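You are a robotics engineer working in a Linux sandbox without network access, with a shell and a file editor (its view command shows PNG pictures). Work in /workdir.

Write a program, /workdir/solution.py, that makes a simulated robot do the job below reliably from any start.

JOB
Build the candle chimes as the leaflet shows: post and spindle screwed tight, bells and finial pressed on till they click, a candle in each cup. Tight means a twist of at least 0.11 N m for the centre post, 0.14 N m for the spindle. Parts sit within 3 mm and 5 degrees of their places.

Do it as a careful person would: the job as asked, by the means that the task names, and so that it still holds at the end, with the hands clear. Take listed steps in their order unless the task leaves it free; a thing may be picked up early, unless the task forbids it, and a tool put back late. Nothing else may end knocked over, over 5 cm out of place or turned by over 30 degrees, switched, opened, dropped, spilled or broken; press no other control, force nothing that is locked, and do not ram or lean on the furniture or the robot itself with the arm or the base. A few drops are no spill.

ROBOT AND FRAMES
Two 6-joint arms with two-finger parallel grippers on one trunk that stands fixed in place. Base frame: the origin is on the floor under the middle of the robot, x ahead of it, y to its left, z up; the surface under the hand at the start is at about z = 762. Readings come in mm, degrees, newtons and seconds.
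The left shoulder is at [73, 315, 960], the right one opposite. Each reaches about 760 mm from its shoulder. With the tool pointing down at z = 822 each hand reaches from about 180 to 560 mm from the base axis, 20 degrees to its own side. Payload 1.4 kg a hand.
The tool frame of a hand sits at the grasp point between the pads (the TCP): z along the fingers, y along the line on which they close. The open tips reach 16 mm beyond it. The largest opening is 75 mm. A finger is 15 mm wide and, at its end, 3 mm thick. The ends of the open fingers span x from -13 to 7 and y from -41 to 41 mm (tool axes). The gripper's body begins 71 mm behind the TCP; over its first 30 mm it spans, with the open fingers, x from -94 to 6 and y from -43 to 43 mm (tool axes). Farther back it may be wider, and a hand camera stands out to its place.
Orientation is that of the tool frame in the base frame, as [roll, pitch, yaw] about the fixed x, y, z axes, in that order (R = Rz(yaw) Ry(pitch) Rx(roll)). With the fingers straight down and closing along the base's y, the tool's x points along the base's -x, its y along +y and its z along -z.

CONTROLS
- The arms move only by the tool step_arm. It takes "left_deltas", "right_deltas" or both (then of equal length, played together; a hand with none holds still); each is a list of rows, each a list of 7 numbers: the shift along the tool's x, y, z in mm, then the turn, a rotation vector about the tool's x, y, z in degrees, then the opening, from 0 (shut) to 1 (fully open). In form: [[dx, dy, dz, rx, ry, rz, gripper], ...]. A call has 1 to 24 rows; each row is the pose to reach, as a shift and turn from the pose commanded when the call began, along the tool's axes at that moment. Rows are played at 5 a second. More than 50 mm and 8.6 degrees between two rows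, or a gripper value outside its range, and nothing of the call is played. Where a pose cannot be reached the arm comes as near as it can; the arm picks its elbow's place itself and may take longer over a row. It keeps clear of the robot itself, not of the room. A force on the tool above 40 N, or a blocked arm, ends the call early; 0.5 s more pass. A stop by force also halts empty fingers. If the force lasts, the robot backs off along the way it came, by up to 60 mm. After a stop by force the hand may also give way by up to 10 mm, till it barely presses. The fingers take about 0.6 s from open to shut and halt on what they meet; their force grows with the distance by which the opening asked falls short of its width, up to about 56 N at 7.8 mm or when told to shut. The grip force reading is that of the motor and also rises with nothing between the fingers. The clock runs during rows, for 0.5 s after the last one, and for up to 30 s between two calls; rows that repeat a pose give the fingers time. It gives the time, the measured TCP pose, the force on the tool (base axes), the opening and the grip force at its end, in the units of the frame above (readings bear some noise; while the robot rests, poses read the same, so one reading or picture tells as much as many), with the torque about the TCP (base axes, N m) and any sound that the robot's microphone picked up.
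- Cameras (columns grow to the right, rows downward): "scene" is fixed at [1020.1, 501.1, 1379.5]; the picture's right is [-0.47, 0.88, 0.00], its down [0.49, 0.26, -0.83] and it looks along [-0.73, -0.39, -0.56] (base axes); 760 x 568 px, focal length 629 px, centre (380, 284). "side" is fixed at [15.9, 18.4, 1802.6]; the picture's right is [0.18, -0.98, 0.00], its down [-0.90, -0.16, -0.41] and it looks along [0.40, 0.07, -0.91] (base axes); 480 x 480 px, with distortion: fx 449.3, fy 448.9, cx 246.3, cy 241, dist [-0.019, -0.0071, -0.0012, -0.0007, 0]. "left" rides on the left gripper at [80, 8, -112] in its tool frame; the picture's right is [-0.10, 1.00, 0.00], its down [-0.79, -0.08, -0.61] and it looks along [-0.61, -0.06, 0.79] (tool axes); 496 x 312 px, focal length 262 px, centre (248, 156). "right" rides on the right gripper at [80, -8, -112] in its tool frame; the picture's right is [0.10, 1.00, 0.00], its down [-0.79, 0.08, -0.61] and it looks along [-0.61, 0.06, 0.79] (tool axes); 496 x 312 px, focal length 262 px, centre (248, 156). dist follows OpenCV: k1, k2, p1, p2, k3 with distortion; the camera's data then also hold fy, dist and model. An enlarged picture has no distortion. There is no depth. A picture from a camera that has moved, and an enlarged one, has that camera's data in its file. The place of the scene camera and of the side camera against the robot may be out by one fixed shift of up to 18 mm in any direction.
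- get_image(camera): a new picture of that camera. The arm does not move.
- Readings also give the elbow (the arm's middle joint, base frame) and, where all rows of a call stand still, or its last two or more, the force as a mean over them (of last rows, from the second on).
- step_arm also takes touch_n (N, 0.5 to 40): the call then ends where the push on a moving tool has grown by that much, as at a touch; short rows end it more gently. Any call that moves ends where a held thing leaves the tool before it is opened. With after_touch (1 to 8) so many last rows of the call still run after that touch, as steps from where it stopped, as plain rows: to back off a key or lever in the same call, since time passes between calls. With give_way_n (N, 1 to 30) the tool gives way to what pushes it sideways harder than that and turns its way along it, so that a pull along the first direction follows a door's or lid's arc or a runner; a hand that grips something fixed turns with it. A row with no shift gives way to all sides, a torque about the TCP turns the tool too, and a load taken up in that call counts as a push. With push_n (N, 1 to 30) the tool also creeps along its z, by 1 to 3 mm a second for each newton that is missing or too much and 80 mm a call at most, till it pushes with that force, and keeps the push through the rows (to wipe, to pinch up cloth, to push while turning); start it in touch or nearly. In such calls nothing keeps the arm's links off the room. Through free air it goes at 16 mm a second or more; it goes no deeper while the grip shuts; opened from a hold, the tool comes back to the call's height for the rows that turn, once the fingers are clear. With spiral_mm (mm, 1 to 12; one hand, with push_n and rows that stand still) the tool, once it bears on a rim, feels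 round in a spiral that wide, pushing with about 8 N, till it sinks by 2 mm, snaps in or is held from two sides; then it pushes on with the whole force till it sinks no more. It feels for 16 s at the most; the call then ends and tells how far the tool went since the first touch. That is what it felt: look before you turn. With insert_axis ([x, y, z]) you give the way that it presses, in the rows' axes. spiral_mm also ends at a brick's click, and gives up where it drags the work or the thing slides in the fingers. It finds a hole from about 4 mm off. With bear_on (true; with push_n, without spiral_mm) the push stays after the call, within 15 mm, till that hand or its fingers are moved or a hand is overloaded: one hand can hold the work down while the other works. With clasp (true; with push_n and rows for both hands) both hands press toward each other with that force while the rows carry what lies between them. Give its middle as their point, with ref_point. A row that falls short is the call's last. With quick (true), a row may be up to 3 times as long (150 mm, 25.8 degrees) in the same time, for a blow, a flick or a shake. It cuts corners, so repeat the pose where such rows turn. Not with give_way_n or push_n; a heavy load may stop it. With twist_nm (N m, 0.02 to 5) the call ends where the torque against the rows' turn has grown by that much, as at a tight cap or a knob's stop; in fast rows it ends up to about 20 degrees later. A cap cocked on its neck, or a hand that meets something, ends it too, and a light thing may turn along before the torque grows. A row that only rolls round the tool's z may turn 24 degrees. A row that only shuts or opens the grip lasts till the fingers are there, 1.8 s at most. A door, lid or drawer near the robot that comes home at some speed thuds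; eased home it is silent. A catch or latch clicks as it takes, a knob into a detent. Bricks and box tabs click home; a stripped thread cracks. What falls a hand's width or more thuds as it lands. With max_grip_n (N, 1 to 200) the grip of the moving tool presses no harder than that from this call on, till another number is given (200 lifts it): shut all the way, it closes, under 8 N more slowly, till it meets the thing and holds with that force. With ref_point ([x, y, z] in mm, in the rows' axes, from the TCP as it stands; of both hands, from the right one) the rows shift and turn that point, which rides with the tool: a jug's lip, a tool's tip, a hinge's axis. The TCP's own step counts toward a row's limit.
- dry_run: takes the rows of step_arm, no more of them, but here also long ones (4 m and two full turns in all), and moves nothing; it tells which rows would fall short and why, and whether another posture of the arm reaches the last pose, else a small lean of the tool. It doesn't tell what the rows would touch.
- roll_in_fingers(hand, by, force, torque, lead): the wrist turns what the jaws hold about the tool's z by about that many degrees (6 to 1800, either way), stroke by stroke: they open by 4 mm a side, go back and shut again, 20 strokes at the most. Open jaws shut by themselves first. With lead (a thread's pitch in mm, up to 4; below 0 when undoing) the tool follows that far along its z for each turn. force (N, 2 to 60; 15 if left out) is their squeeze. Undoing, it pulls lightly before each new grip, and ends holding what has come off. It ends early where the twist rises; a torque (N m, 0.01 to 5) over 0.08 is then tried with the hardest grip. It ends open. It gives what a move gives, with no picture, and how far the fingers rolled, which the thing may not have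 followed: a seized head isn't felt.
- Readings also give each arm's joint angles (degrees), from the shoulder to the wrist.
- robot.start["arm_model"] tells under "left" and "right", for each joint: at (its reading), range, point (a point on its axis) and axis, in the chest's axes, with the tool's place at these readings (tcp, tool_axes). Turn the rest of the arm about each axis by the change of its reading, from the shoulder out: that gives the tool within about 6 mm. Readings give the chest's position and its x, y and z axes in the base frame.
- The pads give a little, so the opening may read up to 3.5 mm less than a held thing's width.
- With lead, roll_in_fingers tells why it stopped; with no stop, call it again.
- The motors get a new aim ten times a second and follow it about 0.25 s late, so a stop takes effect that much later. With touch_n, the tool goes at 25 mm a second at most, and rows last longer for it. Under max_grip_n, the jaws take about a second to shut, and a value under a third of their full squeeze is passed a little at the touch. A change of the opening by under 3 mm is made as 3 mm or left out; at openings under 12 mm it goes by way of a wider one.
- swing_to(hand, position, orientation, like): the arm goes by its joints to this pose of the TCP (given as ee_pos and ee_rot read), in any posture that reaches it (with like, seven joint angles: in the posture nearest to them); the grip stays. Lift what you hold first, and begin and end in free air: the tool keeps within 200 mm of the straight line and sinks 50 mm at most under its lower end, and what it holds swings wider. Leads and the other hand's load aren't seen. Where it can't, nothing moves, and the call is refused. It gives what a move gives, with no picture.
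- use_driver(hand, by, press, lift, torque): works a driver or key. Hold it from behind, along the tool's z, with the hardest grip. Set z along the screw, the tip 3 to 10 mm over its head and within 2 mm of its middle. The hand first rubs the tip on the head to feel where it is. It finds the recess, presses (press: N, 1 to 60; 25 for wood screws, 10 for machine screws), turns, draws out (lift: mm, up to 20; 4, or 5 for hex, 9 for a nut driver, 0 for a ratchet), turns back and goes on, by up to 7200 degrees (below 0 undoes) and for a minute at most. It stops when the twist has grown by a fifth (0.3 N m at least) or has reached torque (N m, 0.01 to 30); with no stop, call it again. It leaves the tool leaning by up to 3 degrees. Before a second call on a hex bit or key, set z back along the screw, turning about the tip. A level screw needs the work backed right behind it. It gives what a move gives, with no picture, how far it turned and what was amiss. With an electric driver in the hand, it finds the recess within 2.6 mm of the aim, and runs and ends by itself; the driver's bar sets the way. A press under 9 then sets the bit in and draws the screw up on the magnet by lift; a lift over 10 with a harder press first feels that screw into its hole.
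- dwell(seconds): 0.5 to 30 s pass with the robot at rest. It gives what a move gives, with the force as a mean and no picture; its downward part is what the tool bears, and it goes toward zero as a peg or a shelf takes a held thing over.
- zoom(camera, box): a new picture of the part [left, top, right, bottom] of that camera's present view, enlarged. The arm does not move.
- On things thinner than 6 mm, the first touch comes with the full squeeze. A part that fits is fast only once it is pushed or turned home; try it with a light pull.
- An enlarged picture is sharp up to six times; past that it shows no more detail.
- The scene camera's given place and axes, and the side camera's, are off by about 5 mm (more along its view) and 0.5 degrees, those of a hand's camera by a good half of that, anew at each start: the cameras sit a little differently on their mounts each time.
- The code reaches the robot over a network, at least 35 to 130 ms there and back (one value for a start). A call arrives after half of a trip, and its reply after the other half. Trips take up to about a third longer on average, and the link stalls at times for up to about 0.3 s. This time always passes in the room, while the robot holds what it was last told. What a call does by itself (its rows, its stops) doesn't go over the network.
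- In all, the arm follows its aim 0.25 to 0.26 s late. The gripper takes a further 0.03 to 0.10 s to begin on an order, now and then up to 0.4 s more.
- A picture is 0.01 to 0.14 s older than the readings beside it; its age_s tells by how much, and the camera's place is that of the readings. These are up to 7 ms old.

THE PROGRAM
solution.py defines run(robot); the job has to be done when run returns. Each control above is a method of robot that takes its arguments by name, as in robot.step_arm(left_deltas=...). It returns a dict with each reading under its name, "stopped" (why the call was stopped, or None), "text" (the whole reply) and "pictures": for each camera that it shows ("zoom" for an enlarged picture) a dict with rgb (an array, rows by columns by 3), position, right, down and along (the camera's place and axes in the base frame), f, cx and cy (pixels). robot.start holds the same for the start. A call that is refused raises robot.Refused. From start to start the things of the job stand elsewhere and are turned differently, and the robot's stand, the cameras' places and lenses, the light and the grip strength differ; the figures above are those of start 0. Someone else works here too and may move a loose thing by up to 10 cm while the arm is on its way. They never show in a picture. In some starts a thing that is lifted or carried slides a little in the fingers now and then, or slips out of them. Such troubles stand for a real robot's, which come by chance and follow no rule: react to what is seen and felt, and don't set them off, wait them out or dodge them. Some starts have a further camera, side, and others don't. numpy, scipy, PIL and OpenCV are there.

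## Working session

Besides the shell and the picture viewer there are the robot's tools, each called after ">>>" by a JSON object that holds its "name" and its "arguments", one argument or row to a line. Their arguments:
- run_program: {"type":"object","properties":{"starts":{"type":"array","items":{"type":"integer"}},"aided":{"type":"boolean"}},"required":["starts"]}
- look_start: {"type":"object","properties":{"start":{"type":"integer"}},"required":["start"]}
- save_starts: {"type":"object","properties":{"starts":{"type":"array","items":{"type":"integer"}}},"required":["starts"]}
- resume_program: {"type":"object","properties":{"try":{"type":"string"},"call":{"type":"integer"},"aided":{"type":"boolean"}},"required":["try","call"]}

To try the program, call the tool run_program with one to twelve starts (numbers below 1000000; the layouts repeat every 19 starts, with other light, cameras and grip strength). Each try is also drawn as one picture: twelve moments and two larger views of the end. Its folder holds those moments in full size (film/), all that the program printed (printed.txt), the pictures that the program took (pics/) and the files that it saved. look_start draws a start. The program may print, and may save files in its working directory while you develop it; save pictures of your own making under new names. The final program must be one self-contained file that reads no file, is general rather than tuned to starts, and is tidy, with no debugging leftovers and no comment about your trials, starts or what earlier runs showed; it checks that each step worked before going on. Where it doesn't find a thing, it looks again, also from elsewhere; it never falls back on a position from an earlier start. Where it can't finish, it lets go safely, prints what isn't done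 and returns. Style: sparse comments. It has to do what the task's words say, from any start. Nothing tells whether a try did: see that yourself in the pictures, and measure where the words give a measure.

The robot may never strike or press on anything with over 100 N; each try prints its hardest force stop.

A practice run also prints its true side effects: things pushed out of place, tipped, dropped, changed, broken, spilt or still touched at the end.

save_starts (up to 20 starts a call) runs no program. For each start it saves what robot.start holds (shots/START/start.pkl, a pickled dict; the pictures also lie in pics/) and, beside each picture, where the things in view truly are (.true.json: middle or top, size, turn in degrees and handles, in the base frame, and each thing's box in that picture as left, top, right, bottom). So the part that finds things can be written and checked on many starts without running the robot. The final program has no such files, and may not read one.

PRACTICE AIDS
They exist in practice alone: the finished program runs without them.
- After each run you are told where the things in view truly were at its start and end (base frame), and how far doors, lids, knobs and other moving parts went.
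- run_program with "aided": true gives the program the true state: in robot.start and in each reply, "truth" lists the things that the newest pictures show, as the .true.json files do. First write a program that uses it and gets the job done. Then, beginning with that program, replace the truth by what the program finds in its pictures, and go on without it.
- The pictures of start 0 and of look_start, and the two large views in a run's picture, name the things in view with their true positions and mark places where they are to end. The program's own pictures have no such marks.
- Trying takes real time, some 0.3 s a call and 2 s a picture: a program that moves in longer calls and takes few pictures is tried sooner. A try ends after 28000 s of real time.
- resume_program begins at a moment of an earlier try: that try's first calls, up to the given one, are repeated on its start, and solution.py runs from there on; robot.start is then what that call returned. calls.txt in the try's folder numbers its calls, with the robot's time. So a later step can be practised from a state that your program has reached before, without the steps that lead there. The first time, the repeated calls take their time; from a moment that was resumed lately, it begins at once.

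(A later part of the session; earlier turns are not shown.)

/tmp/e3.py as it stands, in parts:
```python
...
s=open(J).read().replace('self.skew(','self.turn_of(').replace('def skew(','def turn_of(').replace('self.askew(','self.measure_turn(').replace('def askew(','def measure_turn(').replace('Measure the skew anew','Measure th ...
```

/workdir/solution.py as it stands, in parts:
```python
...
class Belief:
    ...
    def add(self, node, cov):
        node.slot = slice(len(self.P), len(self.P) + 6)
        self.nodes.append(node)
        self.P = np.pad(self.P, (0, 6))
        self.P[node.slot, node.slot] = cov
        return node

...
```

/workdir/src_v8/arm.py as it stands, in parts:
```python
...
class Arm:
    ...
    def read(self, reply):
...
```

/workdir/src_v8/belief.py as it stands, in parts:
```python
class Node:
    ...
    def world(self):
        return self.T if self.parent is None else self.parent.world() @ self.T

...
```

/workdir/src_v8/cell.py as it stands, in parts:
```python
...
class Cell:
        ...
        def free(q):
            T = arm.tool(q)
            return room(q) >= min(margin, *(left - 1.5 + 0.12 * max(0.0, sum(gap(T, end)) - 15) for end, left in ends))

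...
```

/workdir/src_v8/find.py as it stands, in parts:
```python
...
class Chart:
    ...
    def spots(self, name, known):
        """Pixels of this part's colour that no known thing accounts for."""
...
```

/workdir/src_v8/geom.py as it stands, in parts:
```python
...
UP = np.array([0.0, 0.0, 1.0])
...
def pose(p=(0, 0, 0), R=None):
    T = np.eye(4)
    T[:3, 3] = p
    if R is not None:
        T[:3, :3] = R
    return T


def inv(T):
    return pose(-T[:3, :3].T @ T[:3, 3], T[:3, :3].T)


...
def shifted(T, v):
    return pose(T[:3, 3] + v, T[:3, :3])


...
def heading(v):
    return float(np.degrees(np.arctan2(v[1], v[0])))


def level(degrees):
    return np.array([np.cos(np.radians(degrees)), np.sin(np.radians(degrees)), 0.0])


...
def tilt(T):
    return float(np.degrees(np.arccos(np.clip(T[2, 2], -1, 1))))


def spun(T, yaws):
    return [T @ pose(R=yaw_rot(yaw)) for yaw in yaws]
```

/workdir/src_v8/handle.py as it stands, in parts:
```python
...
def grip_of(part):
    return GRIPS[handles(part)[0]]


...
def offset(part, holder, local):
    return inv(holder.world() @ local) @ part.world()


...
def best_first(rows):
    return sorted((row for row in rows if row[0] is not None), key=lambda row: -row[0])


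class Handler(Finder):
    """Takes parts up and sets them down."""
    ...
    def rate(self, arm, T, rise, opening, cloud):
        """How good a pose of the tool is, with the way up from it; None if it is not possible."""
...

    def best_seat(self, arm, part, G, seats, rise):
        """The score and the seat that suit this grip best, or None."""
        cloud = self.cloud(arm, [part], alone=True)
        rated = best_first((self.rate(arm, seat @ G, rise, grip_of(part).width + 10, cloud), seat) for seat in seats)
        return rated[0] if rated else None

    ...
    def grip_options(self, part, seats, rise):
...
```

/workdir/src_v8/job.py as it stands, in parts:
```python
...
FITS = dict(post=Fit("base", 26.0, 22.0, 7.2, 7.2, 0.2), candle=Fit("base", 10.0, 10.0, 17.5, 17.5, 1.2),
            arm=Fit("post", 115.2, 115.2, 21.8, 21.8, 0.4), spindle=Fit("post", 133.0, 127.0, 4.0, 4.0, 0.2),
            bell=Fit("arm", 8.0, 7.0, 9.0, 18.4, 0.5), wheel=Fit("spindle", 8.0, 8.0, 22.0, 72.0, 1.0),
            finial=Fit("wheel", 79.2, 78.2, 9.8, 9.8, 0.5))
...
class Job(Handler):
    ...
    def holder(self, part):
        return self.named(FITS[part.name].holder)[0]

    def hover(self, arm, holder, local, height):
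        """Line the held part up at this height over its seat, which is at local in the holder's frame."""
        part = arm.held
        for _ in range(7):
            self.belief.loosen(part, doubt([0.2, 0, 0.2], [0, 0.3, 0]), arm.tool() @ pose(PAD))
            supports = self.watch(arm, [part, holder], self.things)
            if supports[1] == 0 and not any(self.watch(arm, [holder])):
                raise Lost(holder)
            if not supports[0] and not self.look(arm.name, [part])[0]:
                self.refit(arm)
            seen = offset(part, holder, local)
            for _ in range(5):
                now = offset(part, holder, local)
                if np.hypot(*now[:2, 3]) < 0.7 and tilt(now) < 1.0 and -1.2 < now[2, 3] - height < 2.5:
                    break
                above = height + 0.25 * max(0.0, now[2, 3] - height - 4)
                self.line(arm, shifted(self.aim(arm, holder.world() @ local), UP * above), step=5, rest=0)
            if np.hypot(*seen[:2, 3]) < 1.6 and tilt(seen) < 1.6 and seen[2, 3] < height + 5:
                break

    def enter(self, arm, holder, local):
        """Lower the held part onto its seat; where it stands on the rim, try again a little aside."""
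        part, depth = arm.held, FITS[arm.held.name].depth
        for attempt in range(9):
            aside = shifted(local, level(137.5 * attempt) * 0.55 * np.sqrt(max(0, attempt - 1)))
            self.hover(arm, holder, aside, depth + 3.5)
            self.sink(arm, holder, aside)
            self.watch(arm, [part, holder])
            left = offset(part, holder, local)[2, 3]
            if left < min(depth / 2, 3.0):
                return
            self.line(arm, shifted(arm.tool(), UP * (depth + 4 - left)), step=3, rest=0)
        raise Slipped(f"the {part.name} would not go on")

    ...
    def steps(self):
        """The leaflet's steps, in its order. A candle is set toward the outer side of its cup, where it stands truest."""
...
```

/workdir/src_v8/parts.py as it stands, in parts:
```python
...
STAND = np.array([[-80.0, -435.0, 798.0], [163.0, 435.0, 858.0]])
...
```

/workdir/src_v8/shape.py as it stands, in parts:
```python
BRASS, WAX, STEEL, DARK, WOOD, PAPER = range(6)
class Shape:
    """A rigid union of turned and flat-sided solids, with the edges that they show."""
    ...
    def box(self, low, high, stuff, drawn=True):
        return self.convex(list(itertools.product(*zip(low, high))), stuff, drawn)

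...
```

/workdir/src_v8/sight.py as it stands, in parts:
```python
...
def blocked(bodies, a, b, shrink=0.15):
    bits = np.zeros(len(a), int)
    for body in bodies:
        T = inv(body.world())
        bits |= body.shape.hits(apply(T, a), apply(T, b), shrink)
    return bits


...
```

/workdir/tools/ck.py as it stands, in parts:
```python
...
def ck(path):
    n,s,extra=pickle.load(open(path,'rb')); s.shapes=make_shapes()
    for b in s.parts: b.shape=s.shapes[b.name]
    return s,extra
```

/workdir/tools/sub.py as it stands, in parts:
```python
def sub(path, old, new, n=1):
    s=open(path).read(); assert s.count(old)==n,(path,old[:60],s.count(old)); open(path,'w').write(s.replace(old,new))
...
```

```bash
cd /workdir && cat src/geom.py src/parts.py src/belief.py
```

```text
import collections
import contextlib
import copy
import itertools
import re

import numpy as np
import cv2
from scipy.ndimage import maximum_filter1d
from scipy.spatial import ConvexHull, cKDTree
from scipy.spatial.transform import Rotation

TABLE = 762.0
UP = np.array([0.0, 0.0, 1.0])


def unit(v):
    v = np.asarray(v, float)
    return v / max(np.linalg.norm(v), 1e-12)


def rot(vector):
    return cv2.Rodrigues(np.asarray(vector, float).reshape(3))[0]


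def rotvec(R):
    return Rotation.from_matrix(R).as_rotvec()


def yaw_rot(degrees):
    return rot(UP * np.radians(degrees))


def skew(v):
    return np.array([[0, -v[2], v[1]], [v[2], 0, -v[0]], [-v[1], v[0], 0]])


def angle_about(axis, a, b):
    return np.arctan2(np.cross(a, b) @ axis, a @ b - (a @ axis) * (b @ axis))


def pose(p=(0, 0, 0), R=None):
    T = np.eye(4)
    T[:3, 3] = p
    if R is not None:
        T[:3, :3] = R
    return T


def inv(T):
    return pose(-T[:3, :3].T @ T[:3, 3], T[:3, :3].T)


def apply(T, points):
    return np.asarray(points, float) @ T[:3, :3].T + T[:3, 3]


def shifted(T, v):
    return pose(T[:3, 3] + v, T[:3, :3])


def wrap(a, period=360.0):
    return (a + period / 2) % period - period / 2


def heading(v):
    return float(np.degrees(np.arctan2(v[1], v[0])))


def level(degrees):
    return np.array([np.cos(np.radians(degrees)), np.sin(np.radians(degrees)), 0.0])


def tool_rot(yaw, pitch=0.0):
    """Fingers down with the camera behind them, leaned by pitch toward the heading yaw."""
    return yaw_rot(yaw) @ rot([0, -np.radians(pitch), 0]) @ np.diag([-1.0, 1.0, -1.0])


def gap(A, B):
    """The distance (mm) and the angle (degrees) between two poses."""
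    return np.linalg.norm(A[:3, 3] - B[:3, 3]), np.degrees(np.linalg.norm(rotvec(A[:3, :3].T @ B[:3, :3])))


def blend(A, B, t):
    return pose(A[:3, 3] + t * (B[:3, 3] - A[:3, 3]), rot(t * rotvec(B[:3, :3] @ A[:3, :3].T)) @ A[:3, :3])


def turned_about(T, point, vector):
    R = rot(vector)
    return pose(point - R @ point, R) @ T


def tilt(T):
    return float(np.degrees(np.arccos(np.clip(T[2, 2], -1, 1))))


def spun(T, yaws):
    return [T @ pose(R=yaw_rot(yaw)) for yaw in yaws]
CUP_RADIUS, PEG_RADIUS, STRIKER_RADIUS = 55.4, 58.2, 35.0
PAD = np.array([-1.5, 0.0, 7.5])
STAND = np.array([[-80.0, -435.0, 798.0], [163.0, 435.0, 858.0]])


def octagon(corner, z):
    return [level(22.5 + 45 * k) * corner + UP * z for k in range(8)]


def make_shapes():
    """Each part stands on z = 0 with its axis along z."""
    base = Shape(7).turned([(0, 1.5), (78, 1.5), (78, 7.3), (74, 9.3), (18, 9.3), (12, 21.6), (2.9, 21.6), (2.9, 32.2),
                            (2, 33.2), (0, 33.2)], BRASS).turned([(66, 0), (66, 1.5)], DARK, drawn=False)
    for k in range(4):
        base.turned([(12, 9.3), (10.4, 9.3), (10.4, 27.5), (8.6, 27.5), (6.8, 25.3), (6.8, 9.3)], BRASS,
                    level(45 + 90 * k)[:2] * CUP_RADIUS)
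    post = Shape().turned([(0, 0), (12, 0), (12, 3), (8, 14), (5.8, 14), (5.8, 68.4)], BRASS)
    post.convex(octagon(6.2, 67.4) + octagon(10.6, 71.4) + octagon(10.6, 95) + octagon(6.4, 101.2), BRASS)
    post.turned([(6, 101.2), (8, 115.2), (2.9, 115.2), (2.9, 136), (2, 137), (0, 137)], BRASS)
    arm = Shape(4).turned([(0, 0), (9, 0), (9, 11.8), (3.4, 11.8), (3.4, 0)], BRASS)
    for s in (1, -1):
        arm.box((s * 8.4, -6.6, 0), (s * 66, 6.6, 3.7), BRASS)
        arm.turned([(6, 3.7), (4.3, 3.7), (4.3, 16), (2.3, 16), (2.3, 24.4), (1.3, 26.4), (0, 26.4)], BRASS,
                   (s * PEG_RADIUS, 0))
    wheel = Shape().turned([(0, 50), (8, 50), (8, 78.2), (2.5, 78.2), (2.5, 87), (1.3, 89), (0, 89)], BRASS)
    vane = np.array([(x, s * y, z) for x, y in ((7, 1.5), (54.5, 16.2), (62.2, 15.2), (64.2, 11.2))
                     for s in (1, -1) for z in (-0.5, 0.5)]) @ rot([np.radians(25), 0, 0]).T
    for k in range(9):
        wheel.convex(vane @ yaw_rot(40 * k).T + UP * 52, BRASS)
    for k in range(3):
        wheel.turned([(0, 0), (2, 0), (3.6, 3), (3.6, 5.5), (1, 9), (1, 51)], BRASS, level(120 * k)[:2] * STRIKER_RADIUS)
    spindle = Shape(4).convex(octagon(11.3, 0) + octagon(11.3, 16), BRASS).turned([(9.9, 16), (2.5, 21)], BRASS)
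    spindle.turned([(2, 21), (2, 75.8), (0.3, 80)], STEEL)
    finial = Shape(4).turned([(0, 0), (8, 0), (8, 12.2), (9.5, 18.2), (8.6, 24), (6.3, 30), (3.5, 36), (0.3, 41.8)], BRASS)
    bell = Shape().turned([(0, 0), (17, 0), (16.2, 4), (13.6, 9), (11.2, 13), (7, 15.8), (7, 27), (4, 30), (0, 30)], STEEL)
    candle = Shape().turned([(0, 0), (5.6, 0), (6.1, 20), (6.1, 89.5), (4.5, 96.5), (1.5, 100), (0, 100)], WAX)
    candle.scatter([UP * 107])
    rack = Shape(9).box((-95, -23.5, 0), (95, 23.5, 26), WOOD)
    leaflet = Shape(20).convex([(x, y, z) for x in (-210, 210) for y, z in ((-96, 0), (-93, 0), (54, 265), (57, 264))], PAPER)
    leaflet.convex([(x, y, z) for x in (-200, 200) for y, z in ((-90, 0), (96, 0), (10, 175))], PAPER, drawn=False)
    return dict(base=base, post=post, arm=arm, wheel=wheel, spindle=spindle, finial=finial, bell=bell, candle=candle,
                rack=rack, leaflet=leaflet)


def make_finger(side):
    """Sections along z: front x, back x, inner y, outer y at the front and at the back."""
    sections = [[(front, side * inner, z), (front, side * t1, z), (back, side * inner, z), (back, side * t2, z)]
                for z, front, back, inner, t1, t2 in ((14.3, 5.9, -6.7, 0, 2.5, 2.6), (-13.4, 6.9, -29.4, 0, 6.6, 9),
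                                                      (-37, 7, -57, 0, 16.5, 17), (-47, 7, -101, 0, 20.7, 21),
                                                      (-64, 7, -101, 0, 26, 22))]
    finger = Shape(9)
    for k in range(4):
        finger.convex(sections[k] + sections[k + 1], DARK, drawn=k < 2)
    finger.lines = finger.lines[~np.isclose(finger.lines[:, 2], finger.lines[:, 5]) | (finger.lines[:, 2] > 0)]
    finger.lines[:, 12] = 0
    return finger


def make_palm(camera_y):
    palm = Shape(16).box((-94, -52, -90), (7, 52, -65), DARK, False).box((-78, -34, -200), (-12, 34, -90), DARK, False)
    return palm.box((-12, -8, -134), (80, 8, -116), DARK, False).box(
        (72, camera_y - 16, -142), (104, camera_y + 16, -104), DARK, False)


def make_link(a, b, across, width):
    along = unit(b - a)
    ends = (a - along * width, b + along * width)
    return Shape(22).convex([p + (across * s + np.cross(along, across) * t) * width
                             for p in ends for s in (1, -1) for t in (1, -1)], DARK, False)
class Node:
    """A pose relative to its parent. Its six errors are a shift (mm) and a turn (rad) in the parent's axes."""

    def __init__(self, T, parent=None, shape=None, name=""):
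        self.T, self.parent, self.shape, self.name, self.slot = T.copy(), parent, shape, name, None

    def world(self):
        return self.T if self.parent is None else self.parent.world() @ self.T

    def chain(self):
        return [self] + ([] if self.parent is None else self.parent.chain())

    def middle(self):
        return apply(self.world(), (self.shape.corners.min(0) + self.shape.corners.max(0)) / 2)

    def nudge(self, x):
        self.T = pose(self.T[:3, 3] + x[:3], rot(x[3:]) @ self.T[:3, :3])

    def twists(self):
        """How each error moves the node: velocity at the origin and turn, in base axes."""
        R = np.eye(3) if self.parent is None else self.parent.world()[:3, :3]
        return np.block([[R, skew(self.world()[:3, 3]) @ R], [0 * R, R]])


def doubt(shift, turn):
    return np.diag(np.r_[np.ones(3) * shift, np.radians(np.ones(3) * turn)] ** 2)


def at_frame(T):
    """Turns a twist in base axes into the shift and turn of the frame T, in its own axes."""
    R = T[:3, :3].T
    return np.block([[R, -R @ skew(T[:3, 3])], [0 * R, R]])


class Belief:
    """One Gaussian over the poses of the cameras, the arms and the parts."""

    def __init__(self):
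        self.nodes, self.P = [], np.zeros((0, 0))

    def add(self, node, cov):
        node.slot = slice(len(self.P), len(self.P) + 6)
        self.nodes.append(node)
        self.P = np.pad(self.P, (0, 6))
        self.P[node.slot, node.slot] = cov
        return node

    def save(self):
        return self.P.copy(), [dict(vars(n)) for n in self.nodes]

    def restore(self, saved):
        self.P = saved[0].copy()
        for node, state in zip(self.nodes, saved[1]):
            vars(node).update(state)

    def relative(self, a, b=None):
        """How all errors move a against b."""
        M = np.zeros((6, len(self.P)))
        for end, sign in ((a, 1), (b, -1)):
            for node in end.chain() if end else []:
                if node.slot is not None:
                    M[:, node.slot] += sign * node.twists()
        return M

    def spread(self, a, b, T):
        M = at_frame(T) @ self.relative(a, b)
        return M @ self.P @ M.T

    def shift(self, x):
        for node in self.nodes:
            if x[node.slot].any():
                node.nudge(x[node.slot])

    def measure(self, M, error, sigma):
        K = self.P @ M.T @ np.linalg.inv(M @ self.P @ M.T + np.diag(np.square(sigma)))
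        self.shift(K @ error)
        self.P = self.P - K @ M @ self.P
        self.P = (self.P + self.P.T) / 2

    def loosen(self, node, cov, T=None):
        """Add doubt, given at the frame T (the node's own if left out)."""
        A = np.linalg.inv(at_frame(node.world() if T is None else T) @ node.twists())
        self.P[node.slot, node.slot] += A @ cov @ A.T

    def fade(self, node, keep, cov):
        self.P[node.slot] *= keep
        self.P[:, node.slot] *= keep
        self.P[node.slot, node.slot] += (1 - keep ** 2) * cov

    def put(self, node, T, cov, parent=None):
        node.T, node.parent = T.copy(), parent
        self.fade(node, 0.0, cov)

    def hand_over(self, node, parent):
        M, T = self.relative(node, parent), node.world()
        node.T, node.parent = T if parent is None else inv(parent.world()) @ T, parent
        F = np.eye(len(self.P))
        F[node.slot] = np.linalg.solve(node.twists(), M)
        self.P = F @ self.P @ F.T

    def tie(self, node, other, T, sigma):
        """Take it as measured that the node is at T in the other's frame, in those of T's axes that have a sigma."""
        sigma = np.array(sigma, float) * np.r_[1, 1, 1, np.radians([1, 1, 1])]
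        aim = T if other is None else other.world() @ T
        off = inv(aim) @ node.world()
        rows = np.isfinite(sigma)
        error = -np.r_[off[:3, 3], rotvec(off[:3, :3])]
        frame = pose(node.world()[:3, 3], aim[:3, :3])
        self.measure((at_frame(frame) @ self.relative(node, other))[rows], error[rows], sigma[rows])
```

```bash
cd /workdir && cat src/find.py
```

```text
Rest = collections.namedtuple("Rest", "tilt period step toward", defaults=[0])
UPRIGHT = Rest(0, 360, 360)
RESTS = dict(base=[UPRIGHT], rack=[Rest(0, 180, 7.5)], post=[UPRIGHT, Rest(91, 360, 8)],
             wheel=[Rest(0, 40, 10), Rest(45, 360, 10, 180), Rest(59, 360, 10, 90)],
             arm=[Rest(0, 180, 7.5), Rest(90, 360, 7.5, 90)],
             spindle=[Rest(90, 360, 10), UPRIGHT], finial=[Rest(95, 360, 15), UPRIGHT],
             bell=[UPRIGHT, Rest(110, 360, 24)], candle=[Rest(90, 360, 8), UPRIGHT])
CORES = dict(base=9, rack=26, wheel=60, post=83, arm=6, spindle=8, finial=15, bell=12, candle=50)
SPINS = dict(base=range(0, 90, 15), post=(0, 15, 30), wheel=(0, 40, 80))
SLOTS = (-67.5, -22.5, 22.5, 67.5)
TALLEST = 145.0
NORMALS = [level(22.5 * k)[:2] for k in range(16)]


class Missing(Trouble):
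    pass


def within_reach(points):
    return (points[..., 0] > 150) & (points[..., 0] < 760) & (np.abs(points[..., 1]) < 620)


class Chart:
    """A picture made ready for a search: its edges by kind and direction, and where the robot hides the table."""

    def __init__(self, view, screens, arm):
        self.live, self.view, self.arm, self.q = view, copy.copy(view), arm, arm and arm.q
        self.refresh()
        self.grid = np.stack(np.meshgrid(*(np.arange(n, dtype=np.float32) for n in view.size)), -1)
        coarse = self.grid[2::4, 2::4]
        rays = view.ray(coarse.reshape(-1, 2))
        hidden = blocked(screens, view.eye() + rays * 24, view.eye() + rays * 1500, -3) > 0
        self.hidden = cv2.resize(hidden.reshape(coarse.shape[:2]).astype(np.uint8), view.size, interpolation=cv2.INTER_NEAREST) > 0
        jumps = np.array([np.linalg.norm(self.step(view.colour, n), axis=2) for n in NORMALS])
        strongest = jumps.max(0) + 1e-3
        self.plain = [np.uint8(255 * jump / (jump + 7) * (jump / strongest) ** 3) for jump in jumps]
        self.edges, self.widened = {}, {}

    def refresh(self):
        """Place the camera where it stood for this picture, by all that has been learnt since."""
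        T = self.live.camera.T
        self.view.camera = Node(self.arm.tool(self.q) @ T if self.arm else T)

    def step(self, image, n):
        inner, outer = (cv2.remap(image, self.grid + np.float32(s * n), None, cv2.INTER_LINEAR, None, cv2.BORDER_REPLICATE)
                        for s in (-1, 1))
        return inner - outer

    def widen(self, kind, radius):
        """The edges around brass, wax or anything, by direction, made thicker by this many pixels."""
        if kind not in self.edges:
            shares = (0.8 if kind == 2 else 0.1 + 0.9 * np.clip(self.step(self.view.tint[..., kind], 2.5 * n) / 0.13, 0, 1)
                      for n in NORMALS)
            self.edges[kind] = [np.uint8(plain * share) for plain, share in zip(self.plain, shares)]
        if (kind, radius) not in self.widened:
            self.widened = dict(list(self.widened.items())[-2:])
            self.widened[kind, radius] = np.array([cv2.dilate(e, np.ones((2 * radius + 1,) * 2)) for e in self.edges[kind]])
        return self.widened[kind, radius]

    def score(self, points, across, stuff, shifts, tolerance):
        """How well an outline lies on the picture's edges at each shift; what is out of view counts little."""
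        view = self.view
        if not len(points):
            return np.zeros(len(shifts))
        uv, depth = view.pixels(points + shifts[:, None])
        normal = view.pixels(points + across + shifts.mean(0))[0] - view.pixels(points + shifts.mean(0))[0]
        direction = np.round(np.arctan2(normal[:, 1], normal[:, 0]) * 8 / np.pi).astype(int) % 16
        radius = int(np.clip(round(tolerance * view.f / max(np.median(depth), 100)), 1, 7))
        u, v = np.moveaxis(np.clip(np.round(uv), 0, view.size - 1).astype(int), -1, 0)
        kinds = np.select([(stuff == BRASS) | (stuff == WOOD), stuff == WAX], [0, 1], 2)
        strength = np.zeros(u.shape)
        for kind in np.unique(kinds):
            k = kinds == kind
            strength[:, k] = self.widen(kind, radius)[direction[k], v[:, k], u[:, k]] / 255
        return np.where(view.inside(uv, 3) & (depth > 30) & ~self.hidden[v, u], strength, 0.2).mean(1)

    def spots(self, name, known):
        """Pixels of this part's colour that no known thing accounts for."""
        tint = self.view.tint
        if name == "bell":
            dark = np.uint8(np.clip((tint[..., 2] + 2.1) * 200, 0, 255))
            mask = (dark > cv2.medianBlur(dark, 41) + 12.0) & (tint[..., 0] < 0.16) & (tint[..., 1] < 0.2)
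        else:
            mask = tint[..., 1] > 0.2 if name == "candle" else tint[..., 0] > 0.16
        stride = 3 if name in ("base", "rack") else 2
        mask = (cv2.dilate(mask.astype(np.uint8), np.ones((5, 5), np.uint8)) > 0) & ~self.hidden
        uv = self.grid[::stride, ::stride][mask[::stride, ::stride]]
        ground = self.view.at_height(uv, TABLE + 5)
        uv, ground = (a[np.linalg.norm(ground - self.view.eye(), axis=1) < 2000] for a in (uv, ground))
        return uv[blocked(known, np.broadcast_to(self.view.eye(), ground.shape), ground, -2) == 0]

    def guesses(self, family, known, rests, bed):
        """Scores and poses, best first, in which the first body, with those that it carries, may lie on the bed or table."""
        body, found = family[0], []
        uv, core = self.spots(body.name, [thing for thing in known if thing is not bed]), UP * CORES[body.name]
        for rest in rests:
            R = rot(level(rest.toward + 90) * np.radians(rest.tilt))
            height = TABLE + (CORES[bed.name] if bed else 0) - ((body.shape.corners - core) @ R.T)[:, 2].min()
            places = self.view.at_height(uv, height)
            places = places[np.linalg.norm(places - bed.middle(), axis=1) < 120 if bed else within_reach(places)]
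            tiles = np.unique(np.round(places[:, :2] / 130), axis=0, return_inverse=True)[1].ravel()
            for tile, yaw in itertools.product(np.unique(tiles), np.arange(0, rest.period, rest.step)):
                here = places[tiles == tile]
                body.T = pose(here.mean(0), yaw_rot(yaw) @ R) @ pose(-core)
                points, across, stuff = outline(family, self.view.eye())
                scores = self.score(points, across, np.where(stuff == BRASS, STEEL, stuff) if bed else stuff,
                                    here - here.mean(0), 1.5 + np.ptp(body.shape.corners) / 90)
                found.append((float(scores.max()), shifted(body.T, here[scores.argmax()] - here.mean(0))))
        return sorted(found, key=lambda guess: -guess[0])


def outline(family, eye):
    """Points on the outer outline of these bodies, the outward direction there, and their stuff."""
    parts = []
    for body in family:
        T = body.world()
        rows = body.shape.edges(apply(inv(T), eye), np.ptp(body.shape.corners) / 22)
        parts.append(np.c_[apply(T, rows[:, :3]), rows[:, 3:6] @ T[:3, :3].T, rows[:, 6:9] @ T[:3, :3].T, rows[:, 10]])
    rows = np.vstack(parts)
    rows = rows[np.any(rows[:, 6:9] != 0, axis=1)]
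    p = rows[:, :3]
    back = (eye - p) / np.linalg.norm(eye - p, axis=1)[:, None]
    across = np.cross(back, rows[:, 3:6])
    across *= (np.sign((across * rows[:, 6:9]).sum(1)) / np.maximum(np.linalg.norm(across, axis=1), 1e-9))[:, None]
    keep = np.flatnonzero(blocked(family, p + 1.5 * across - 300 * back, p + 1.5 * across + 300 * back) == 0)
    keep = keep[np.linspace(0, len(keep) - 1, min(len(keep), 110)).astype(int)]
    return p[keep], across[keep], rows[keep, 9].astype(int)


def leaflet_pose(charts):
    """The pose at which the rim of the leaflet's card lies best on the edges of all these pictures."""
    corners = np.array([(-210, -96, 0), (210, -96, 0), (210, 54, 265), (-210, 54, 265)], float)
    sides = list(zip(corners, np.roll(corners, -1, axis=0)))
    rim = np.vstack([np.linspace(a, b, 20)[1:-1] for a, b in sides])
    across = np.repeat([unit((a + b) / 2 - corners.mean(0)) for a, b in sides], 18, axis=0)
    best = (0.0, np.array([700.0, 0.0, TABLE]), -90.0)
    for step, counts, turns in ((12, (20, 32), np.arange(-40, 41, 4)), (4, (4, 4), np.arange(-4, 5))):
        _, middle, heading_so_far = best
        shifts = np.array(list(itertools.product(*(range(-n, n + 1) for n in counts), [0]))) * step
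        options = []
        for yaw in heading_so_far + turns:
            R = yaw_rot(yaw)
            scores = np.mean([chart.score(rim @ R.T + middle, across @ R.T, np.full(len(rim), PAPER), shifts, 0.4 * step + 2)
                              for chart in charts], axis=0)
            options.append((float(scores.max()), middle + shifts[scores.argmax()], yaw))
        best = max(options, key=lambda option: option[0])
    return pose(best[1], yaw_rot(best[2]))


class Finder(Cell):
    """Finds the parts on the table."""

    def __init__(self, robot):
        super().__init__(robot)
        names = ["base", "leaflet", "rack", "wheel", "post", "arm", "spindle", "finial"] + ["bell"] * 2 + ["candle"] * 4
        self.parts = [self.belief.add(Node(np.eye(4), None, self.shapes[name], name), doubt(1, 1)) for name in names]
        self.base, self.leaflet, self.rack = self.parts[:3]
        self.area = []
        for candle, x in zip(self.named("candle"), SLOTS):
            self.belief.put(candle, pose([x, 0, 6]), doubt([0.8, 0.8, 0.4], [1, 1, 1]), self.rack)

    def named(self, name):
        return [part for part in self.parts if part.name == name]

    def family(self, part):
        return [part] + [other for other in self.parts if part in other.chain()[1:]]

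    def missing(self):
        return [part for part in self.parts if part not in self.things and part.parent is None and part is not self.leaflet]

    def forget(self, part):
        self.things = [thing for thing in self.things if part not in thing.chain()]

    def chart(self, camera):
        arm = next((arm for arm in self.arms if arm.name == camera), None)
        return Chart(self.shoot(camera), [body for body in self.bodies() if body not in self.things], arm)

    def propped(self, part):
        """Whether the part may have fallen onto the base or the rack, wholly or with one end."""
        beds = [apply(bed.world(), bed.shape.cloud) for bed in (self.base, self.rack) if bed in self.things and self.area]
        if not beds or part in (self.base, self.rack):
            return False
        return cKDTree(np.vstack(beds)[:, :2]).query(apply(part.world(), part.shape.cloud)[:, :2])[0].min() < 4

    def suppose(self, part, T, view):
        """Put the part where a picture suggests, sure of its place in that picture alone."""
        self.belief.put(part, T, doubt([30, 30, 0.5], [2, 2, 7]) if tilt(T) > 20 else doubt([30, 30, 0.15], [0.15, 0.15, 6]))
        if self.propped(part):
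            self.belief.loosen(part, doubt([0, 0, 4], [6, 6, 0]), pose(part.middle()))
        core = UP * CORES[part.name]
        scale = view.f / np.linalg.norm(apply(T, core) - view.eye())
        self.belief.measure(pixel_rates(self.belief, view, part, core), np.zeros(2), np.full(2, 2 * scale + 1))

    def stands_apart(self, view, part):
        """Whether most of what lies around the part in the picture is bare table."""
        points, across, _ = outline([part], view.eye())
        uv = view.pixels(points + 5 * across)[0]
        rays = view.ray(uv)
        others = [body for body in self.bodies() if body is not part]
        free = view.inside(uv) & (blocked(others, view.eye() + 24 * rays, view.at_height(uv, TABLE + 1), -2) == 0)
        tint = view.tint[uv[free, 1].astype(int), uv[free, 0].astype(int)]
        return np.all(tint < [0.05, 0.2, -1.45], axis=1).sum() > 0.6 * max(free.sum(), len(uv) / 2)

    def fit_family(self, view, part):
        on_table = apply(part.world(), part.shape.corners)[:, 2].min() < TABLE + 4
        supports = [self.match(view, body, 0.35) for body in self.family(part)]
        if part is self.rack and len(supports) > 1:
            return min(support or 0.0 for support in supports[1:])
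        if part.name in ("spindle", "finial", "bell", "candle") and on_table and not self.stands_apart(view, part):
            return 0.0
        return supports[0] or 0.0

    def confirm(self, chart, part, poses, least):
        """Try these poses on an enlarged picture and keep the best, if the picture bears it out."""
        before, camera, share = self.belief.save(), chart.live.camera.name, 0.45 if self.things else 0.8
        self.things += self.family(part)
        self.suppose(part, poses[0], chart.live)
        view = self.shoot(camera, self.family(part)) if self.seen_share(camera, part) > share else None
        best = (least, None)
        for T in poses if view else []:
            self.belief.restore(before)
            self.suppose(part, T, chart.live)
            support = self.fit_family(view, part)
            if support > best[0]:
                best = (support, self.belief.save())
        self.belief.restore(best[1] or before)
        if best[1] is None:
            self.forget(part)
        return best[1] is not None

    def detect(self, chart, part, least, fallen=False, bed=None):
        chart.refresh()
        guesses = chart.guesses(self.family(part), self.things, RESTS[part.name][:None if fallen else 1], bed)
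        core = UP * CORES[part.name]
        for _ in range(3):
            if not guesses or guesses[0][0] < least - 0.18:
                return False
            top, first = guesses[0]
            near = [np.linalg.norm(apply(T, core) - apply(first, core)) < 30 for _, T in guesses]
            poses = []
            for score, T in itertools.compress(guesses, near):
                if score > 0.75 * top and len(poses) < 3 and all(gap(T, other)[1] > 35 for other in poses):
                    poses.append(T)
            poses = [P for T in poses for P in spun(T, SPINS.get(part.name, [0]) if tilt(T) < 20 else [0])]
            if self.confirm(chart, part, poses, least):
                return True
            guesses = [guess for guess, close in zip(guesses, near) if not close]
        return False

    def spin_to_fit(self, view, body, marks, most):
        """Turn the body about its axis, by so much at most, till these marks lie on the picture. Tells whether they do."""
        before, best = self.belief.save(), (0.4, None)
        for twist in sorted(range(-most, most + 1, 8), key=abs):
            self.belief.restore(before)
            body.T = body.T @ pose(R=yaw_rot(twist))
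            self.belief.loosen(body, doubt(0, [0, 0, 3]))
            support = np.mean([self.match(view, mark) or 0.0 for mark in marks])
            if support > best[0]:
                best = (support, self.belief.save())
            if support > 0.7:
                break
        self.belief.restore(best[1] or before)
        return best[1] is not None

    def azimuth(self, arm, point):
        return heading(point - arm.mount[:3, 3])

    def visit(self, arm, point, yaw, pitch):
        """Point the hand's camera at this point from a safe height, as near to that yaw and pitch as can be."""
        cloud, load = self.cloud(arm, alone=True), self.load(arm)
        for share, more, distance in itertools.product((1, 0.5), (0, 15, 30), (310, 360, 420)):
            R = tool_rot(self.azimuth(arm, point) + yaw * share, pitch + more)
            T = pose(point - R @ (arm.camera.T[:3, 3] + distance * unit([-0.36, 0, 1])), R)
            q = arm.solve(T, 5)
            if q is not None and arm.clearance(q, arm.opening, cloud, load, self.floor) > 35:
                with contextlib.suppress(Trouble):
                    self.park(self.other(arm))
                    self.travel(arm, T, 30)
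                    return True
        return False

    def scan(self, camera, least, fallen, bed=None):
        chart = self.chart(camera)
        for thing in self.things:
            if thing.name in ("base", "wheel", "post", "arm"):
                self.match(chart.live, thing, 0.6)
        for part in self.missing():
            self.detect(chart, part, least, fallen, bed)

    def search(self, near, fallen):
        """Look for what is missing with the fixed cameras, then with those on the hands, at last on the base and rack."""
        spots = [np.array([x, y, TABLE]) for x in (250, 410, 560) for y in (-300, -110, 90, 290, 480)]
        spots.sort(key=lambda spot: np.linalg.norm(spot - near) + 400 * ((spot[1] > 0) != (near[1] > 0)) * (not fallen))
        for least, yaw in ((0.68, 0), (0.58, 45)):
            for place in self.fixed + spots:
                if not self.missing():
                    return
                if isinstance(place, str):
                    self.scan(place, least, fallen)
                    continue
                arm = self.arms[int(place[1] < 0)]
                if self.visit(arm, place, yaw * arm.sign, 0):
                    self.scan(arm.name, least, fallen)
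            for arm in self.arms:
                self.park(arm)
        for yaw, bed, arm in itertools.product((0, 50, -50), (self.base, self.rack), self.arms):
            if fallen and self.missing() and bed in self.things and self.visit(arm, bed.middle(), yaw, 10):
                self.scan(arm.name, 0.62, fallen, bed)
        if self.missing():
            raise Missing("it can't find the " + " or the ".join(part.name for part in self.missing()))

    def sweep(self, turn):
        """Find everything, and learn how the arms and cameras truly stand against it. Between the things there is surely table."""
        charts, self.floor = [], TALLEST

        def take(camera):
            charts.append(self.chart(camera))
            if self.base not in self.things:
                self.detect(charts[-1], self.base, 0.7)
            elif self.seen_share(camera, self.base) > 0.8:
                self.match(charts[-1].live, self.base, 0.6)

        def place_leaflet():
            for chart in charts:
                chart.refresh()
            self.leaflet.T = leaflet_pose(charts)

        for arm in self.arms:
            self.park(arm)
        for camera in self.fixed[::-1]:
            take(camera)
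        for arm in self.arms:
            for x, y, z, pitch in ((230, 130, 990, -4), (250, 90, 1000, 20), (285, 90, 990, 48)):
                self.travel(arm, pose([x, y * arm.sign, z], tool_rot((turn - 15) * arm.sign, pitch)))
                take(arm.name)
            self.park(arm)
        place_leaflet()
        self.things.append(self.leaflet)
        for arm in self.arms:
            if self.base in self.things and self.visit(arm, self.base.middle(), turn, 10):
                take(arm.name)
        for arm in self.arms:
            self.park(arm)
        self.search(np.array([400, 200, TABLE]), turn != 0)
        self.floor, supports = 0.0, []
        for arm in self.arms:
            for yaw, pitch in ((0, 25), (-55, 5), (55, 5)):
                if self.visit(arm, self.base.middle(), yaw, pitch):
                    supports += self.look(arm.name, [self.base], self.things)
        if sum(support is not None and support > 0.6 for support in supports) <= len(supports) / 2:
            raise Missing("its cameras disagree about the base")
        place_leaflet()
        middles = np.array([thing.middle() for thing in self.things])
        self.area = list(itertools.product(np.arange(max(240, middles[:, 0].min() - 5), 520, 35),
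                                           np.arange(middles[:, 1].min(), middles[:, 1].max(), 35)))

    def survey(self):
        """Sweep the table, and if that doesn't add up, begin anew with other views."""
        fresh = self.belief.save()
        for turn in (0, 18):
            with contextlib.suppress(Trouble):
                return self.sweep(turn)
            self.belief.restore(fresh)
            self.things = []
            self.call("dwell", seconds=0.5)
        return self.sweep(-18)
```

```bash
cd /workdir && cat > /tmp/e1.py <<'E'
exec(open('/workdir/tools/sub.py').read())
sub('/workdir/src/job.py','''        """Line the held part up at this height over its seat, which is at local in the holder's frame."""
''','''        """Line the held part up at this height over its seat, local in the holder's frame. Tells whether it came up free."""
''',1)
sub('/workdir/src/job.py','''            if np.hypot(*seen[:2, 3]) < 1.6 and tilt(seen) < 1.6 and seen[2, 3] < height + 5:
                break
''','''            if offset(part, holder, local)[2, 3] < 2.5:
                return False
            if np.hypot(*seen[:2, 3]) < 1.6 and tilt(seen) < 1.6 and seen[2, 3] < height + 5:
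                break
        return True
''',1)
sub('/workdir/src/job.py','''            self.hover(arm, holder, aside, depth + 3.5)
''','''            free = self.hover(arm, holder, aside, depth + 3.5)
''',1)
sub('/workdir/src/job.py','''            if left < min(depth / 2, 3.0):
''','''            if not free or left < min(depth / 2, 3.0):
''',1)
sub('/workdir/src/handle.py','''    def best_seat(self, arm, part, G, seats, rise):
        """The score and the seat that suit this grip best, or None."""
        cloud = self.cloud(arm, [part], alone=True)
        rated = best_first((self.rate(arm, seat @ G, rise, grip_of(part).width + 10, cloud), seat) for seat in seats)
''','''    def screened(self, arm, part, G, T):
        """How much of the foot of the part, held at T, other things hide from the hand's camera."""
        foot = np.array([T[:3, 3] + 7 * level(angle) for angle in range(0, 360, 60)])
        eye = (T @ G @ arm.camera.T)[:3, 3]
        return np.mean(blocked([thing for thing in self.things if thing is not part], foot, eye) > 0)

    def best_seat(self, arm, part, G, seats, rise):
        """The score and the seat that suit this grip best, or None."""
        cloud = self.cloud(arm, [part], alone=True)
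        rated = best_first((self.rate(arm, seat @ G, rise, grip_of(part).width + 10, cloud), seat) for seat in seats)
        rated = best_first((score - 8 * self.screened(arm, part, G, shifted(seat, UP * rise)), seat) for score, seat in rated)
''',1)
E
python3 /tmp/e1.py && cat tools/L.py && grep -n "STEP 1\|OPTION" runs/040_start123/log.txt | head -8 | cut -c1-250
cat > /tmp/t3.py <<'E'
exec(open('/workdir/tools/ck.py').read())
import time
np.set_printoptions(suppress=True,linewidth=200,precision=1)
real=Handler.screened
for st in sys.argv[1:]:
  for k in (1,2,3,4,7,8):
    s,(k0,spots)=ck('/workdir/runs/040_start%s/ck_%d.pkl'%(st,k))
    s.stand.shape=Shape(20).box(*STAND, DARK, False).box((-40, -40, 858), (40, 40, 1500), DARK, False)
    step=s.steps()[k]; p=step.part; spot=spots[k]; fit=FITS[p.name]; h=s.holder(p)
    seats=spun(h.world()@pose([*spot,fit.landing]),range(0,360,20))
    out=[]
    for f in (lambda *a:0.0, real):
        Handler.screened=f
        t=time.time(); opts=best_first(s.grip_options(p,seats,fit.over+16))
        if not opts: out.append('none'); continue
        o=opts[0]; T=o.stops[1][0]
        out.append('%.0f %s lean %.0f toward %.0f scr %.2f (%.1fs)'%(o.score,o.arm.name,180-tilt(T),heading(T[:3,1])-90,real(s,o.arm,p,o.grip,shifted(T@inv(o.grip),UP*(fit.over+6))),time.time()-t))
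    print(st,k,p.name,' | '.join(out))
E
python3 /tmp/t3.py 123 119 121 127
```

```text
import pickle, json, sys, glob, os, time
ORDER=open('/workdir/order.txt').read().split()
for f in ORDER:
    if os.path.exists(f'/workdir/src/{f}.py'): exec(compile(open(f'/workdir/src/{f}.py').read(),f'/workdir/src/{f}.py','exec'))
np.set_printoptions(suppress=True,linewidth=200,precision=2)
sys.path.insert(0,'/workdir/tools')
from mont import mont
def start(s): return pickle.load(open(f'/workdir/shots/{s}/start.pkl','rb'))
def truth(s):
    t={}
    for f in glob.glob(f'/workdir/shots/{s}/pics/*.true.json'):
        for o in json.load(open(f))['things']: t[(o['name'],tuple(o['centre']))]=o
    return list(t.values())
def draw(view,traces,s=1):
    im=cv2.resize(view.rgb[...,::-1],None,fx=s,fy=s,interpolation=cv2.INTER_CUBIC).copy()
    for t in traces:
        if t is None or t.view is not view: continue
        uv=view.pixels(apply(t.body.world(),t.local))[0]; a=t.agreement() if hasattr(t,'found') else np.zeros(len(uv))
        for p,k,o in zip(uv,a,t.outer):
            c=((0,255,0) if o else (255,255,0)) if k>.4 else ((0,0,255) if o else (255,0,255))
            cv2.circle(im,tuple(np.round(((p+.5)*s-.5)*8).astype(int)),7,c,-1,cv2.LINE_AA,3)
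    return im
78: OPTION cpu0: 95 right [('lean 30 toward 25', array([547.1, -92.2, 847.8])), ('lean 30 toward 41', array([393.2, -31.3, 873.8]))] 
253:STEP 1 candle 1 in its cup 
257: OPTION cpu3: 92 left [('lean 22 toward 14', array([566.6, 268.3, 843. ])), ('lean 22 toward -60', array([427.4, -69.8, 847.2]))] 
563: OPTION cpu1: 93 left [('lean 15 toward 14', array([543.1, 311.1, 843. ])), ('lean 15 toward -119', array([349.3, -57.1, 847.2]))] 
626: OPTION cpu1: 94 left [('lean 15 toward 15', array([522.7, 352.9, 843.4])), ('lean 15 toward 21', array([435. ,   5.4, 847.1]))] 
740: OPTION cpu1: 93 left [('lean 45 toward 14', array([500.3, 393.7, 841.4])), ('lean 45 toward -39', array([354.1,  23.8, 845.7]))] 
803: OPTION cpu1: 83 right [('lean 15 toward 7', array([ 334.1, -171.8,  784.3])), ('lean 15 toward 6', array([388.9, -26.3, 921.8]))] 
826: OPTION cpu1: 83 right [('lean 15 toward 7', array([ 334.4, -171.8,  784.3])), ('lean 15 toward 6', array([389. , -26.3, 921.8]))] 
123 1 candle 92 left lean 22 toward -60 scr 0.67 (0.4s) | 91 left lean 15 toward -40 scr 0.33 (0.6s)
123 2 candle 93 left lean 15 toward -119 scr 0.00 (0.7s) | 93 left lean 15 toward -119 scr 0.00 (0.7s)
123 3 candle 94 left lean 15 toward 21 scr 0.00 (0.7s) | 94 left lean 15 toward 21 scr 0.00 (0.9s)
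123 4 candle 93 left lean 45 toward -39 scr 0.00 (0.8s) | 93 left lean 45 toward -39 scr 0.00 (0.8s)
123 7 bell 87 left lean 20 toward -50 scr 0.00 (0.9s) | 87 left lean 20 toward -50 scr 0.00 (0.9s)
123 8 bell 85 left lean 28 toward -30 scr 0.00 (0.6s) | 85 left lean 28 toward -30 scr 0.00 (0.6s)
119 1 candle 95 left lean 15 toward -96 scr 0.50 (0.9s) | 94 left lean 15 toward -76 scr 0.00 (1.0s)
119 2 candle 98 left lean 15 toward -36 scr 0.00 (0.9s) | 98 left lean 15 toward -36 scr 0.00 (0.8s)
119 3 candle 92 left lean 45 toward -36 scr 0.00 (0.8s) | 92 left lean 45 toward -36 scr 0.00 (0.8s)
119 4 candle 94 left lean 15 toward 44 scr 0.00 (0.8s) | 94 left lean 15 toward 44 scr 0.00 (0.9s)
119 7 bell 87 left lean 20 toward -27 scr 0.00 (0.8s) | 87 left lean 20 toward -27 scr 0.00 (0.9s)
119 8 bell 86 left lean 20 toward -47 scr 0.00 (0.6s) | 86 left lean 20 toward -47 scr 0.00 (0.6s)
121 1 candle 92 left lean 30 toward -26 scr 0.00 (0.5s) | 92 left lean 30 toward -26 scr 0.00 (0.5s)
121 2 candle 93 left lean 22 toward -46 scr 1.00 (0.5s) | 91 left lean 22 toward -66 scr 0.00 (0.5s)
121 3 candle 93 left lean 45 toward -46 scr 0.00 (0.6s) | 93 left lean 45 toward -46 scr 0.00 (0.6s)
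121 4 candle 90 left lean 15 toward 15 scr 0.00 (0.6s) | 90 left lean 15 toward 15 scr 0.00 (0.6s)
121 7 bell 87 left lean 20 toward -35 scr 0.00 (0.9s) | 87 left lean 20 toward -35 scr 0.00 (1.0s)
121 8 bell 84 left lean 28 toward -35 scr 0.00 (0.5s) | 84 left lean 28 toward -35 scr 0.00 (0.5s)
127 1 candle 97 left lean 15 toward -46 scr 0.50 (0.9s) | 95 left lean 15 toward -46 scr 0.50 (1.0s)
127 2 candle 97 left lean 0 toward -126 scr 0.00 (1.0s) | 97 left lean 0 toward -126 scr 0.00 (1.0s)
127 3 candle 95 left lean 15 toward 14 scr 0.00 (0.9s) | 95 left lean 15 toward 14 scr 0.00 (0.8s)
127 4 candle 93 left lean 0 toward 55 scr 0.00 (0.7s) | 93 left lean 0 toward 55 scr 0.00 (0.9s)
127 7 bell 87 left lean 20 toward -56 scr 0.00 (0.9s) | 87 left lean 20 toward -56 scr 0.00 (0.9s)
127 8 bell 85 left lean 28 toward -36 scr 0.00 (0.5s) | 85 left lean 28 toward -36 scr 0.00 (0.5s)
```

```bash
cd /workdir && sed -i 's/score - 8 \* self.screened/score - 14 * self.screened/' src/handle.py && python3 /tmp/t3.py 123 127 130 133 | grep candle; ./mk.sh; python3 - <<'E'
import ast,re,collections
s=open('/workdir/solution.py').read(); t=ast.parse(s)
defs=set()
for n in ast.walk(t):
    if isinstance(n,(ast.FunctionDef,ast.ClassDef)): defs.add(n.name)
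    if isinstance(n,ast.Attribute) and isinstance(n.ctx,ast.Store): defs.add(n.attr)
    if isinstance(n,ast.Name) and isinstance(n.ctx,ast.Store): defs.add(n.id)
loads=collections.Counter()
for n in ast.walk(t):
    if isinstance(n,ast.Attribute) and isinstance(n.ctx,ast.Load): loads[n.attr]+=1
    if isinstance(n,ast.Name) and isinstance(n.ctx,ast.Load): loads[n.id]+=1
print('unused',[d for d in defs if not loads[d]])
# methods only loaded as plain names
attr=collections.Counter(n.attr for n in ast.walk(t) if isinstance(n,ast.Attribute) and isinstance(n.ctx,ast.Load))
for c in t.body:
    if isinstance(c,ast.ClassDef):
        for f in c.body:
            if isinstance(f,ast.FunctionDef) and not attr[f.name] and not f.name.startswith('__'): print('method unused',c.name,f.name)
# unused args / locals
for f in ast.walk(t):
    if isinstance(f,ast.FunctionDef):
        used={n.id for n in ast.walk(f) if isinstance(n,ast.Name) and isinstance(n.ctx,ast.Load)}
        for a in f.args.args:
            if a.arg not in used and a.arg!='self': print('arg',f.name,a.arg)
        for n in ast.walk(f):
            if isinstance(n,ast.Name) and isinstance(n.ctx,ast.Store) and n.id not in used and n.id!='_': print('local',f.name,n.id)
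print(max(map(len,s.split('\n'))), len(s.split('\n')))
print([l for l in s.split('\n') if '#' in l or 'print' in l or 'open(' in l])
E
```

```text
123 1 candle 92 left lean 22 toward -60 scr 0.67 (0.5s) | 90 left lean 15 toward -40 scr 0.33 (0.5s)
123 2 candle 93 left lean 15 toward -119 scr 0.00 (0.7s) | 93 left lean 15 toward -119 scr 0.00 (0.8s)
123 3 candle 94 left lean 15 toward 21 scr 0.00 (0.8s) | 94 left lean 15 toward 21 scr 0.00 (0.8s)
123 4 candle 93 left lean 45 toward -39 scr 0.00 (0.8s) | 93 left lean 45 toward -39 scr 0.00 (0.8s)
127 1 candle 97 left lean 15 toward -46 scr 0.50 (1.0s) | 95 left lean 15 toward -86 scr 0.00 (1.0s)
127 2 candle 97 left lean 0 toward -126 scr 0.00 (1.0s) | 97 left lean 0 toward -126 scr 0.00 (1.0s)
127 3 candle 95 left lean 15 toward 14 scr 0.00 (0.9s) | 95 left lean 15 toward 14 scr 0.00 (0.9s)
127 4 candle 93 left lean 0 toward 55 scr 0.00 (0.9s) | 93 left lean 0 toward 55 scr 0.00 (0.9s)
130 1 candle 93 left lean 22 toward -38 scr 1.00 (0.6s) | 91 left lean 22 toward -58 scr 0.00 (0.7s)
130 2 candle 93 left lean 30 toward -18 scr 0.00 (0.8s) | 93 left lean 30 toward -18 scr 0.00 (0.8s)
130 3 candle 94 left lean 15 toward 22 scr 0.00 (0.8s) | 94 left lean 15 toward 22 scr 0.00 (0.8s)
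130 4 candle 92 left lean 45 toward -38 scr 0.00 (0.8s) | 92 left lean 45 toward -38 scr 0.00 (0.9s)
133 1 candle 96 left lean 15 toward -39 scr 0.50 (0.9s) | 94 left lean 15 toward -19 scr 0.00 (1.0s)
133 2 candle 96 left lean 0 toward -99 scr 0.00 (0.9s) | 96 left lean 0 toward -99 scr 0.00 (0.9s)
133 3 candle 95 left lean 15 toward 21 scr 0.00 (0.9s) | 95 left lean 15 toward 21 scr 0.00 (0.9s)
133 4 candle 92 left lean 0 toward 61 scr 0.00 (0.9s) | 92 left lean 0 toward 61 scr 0.00 (0.9s)
unused ['_', 'run', 'squeeze']
method unused Belief spread
arg between arm
141 2383
['        # What is fitted first may settle on a wrong edge and so spoil the rest.', '            print("The bell arm has been clamped askew.")', '        print(f"Stopped, because {trouble}. Not done: {left or \'the last check\'}.")']
```

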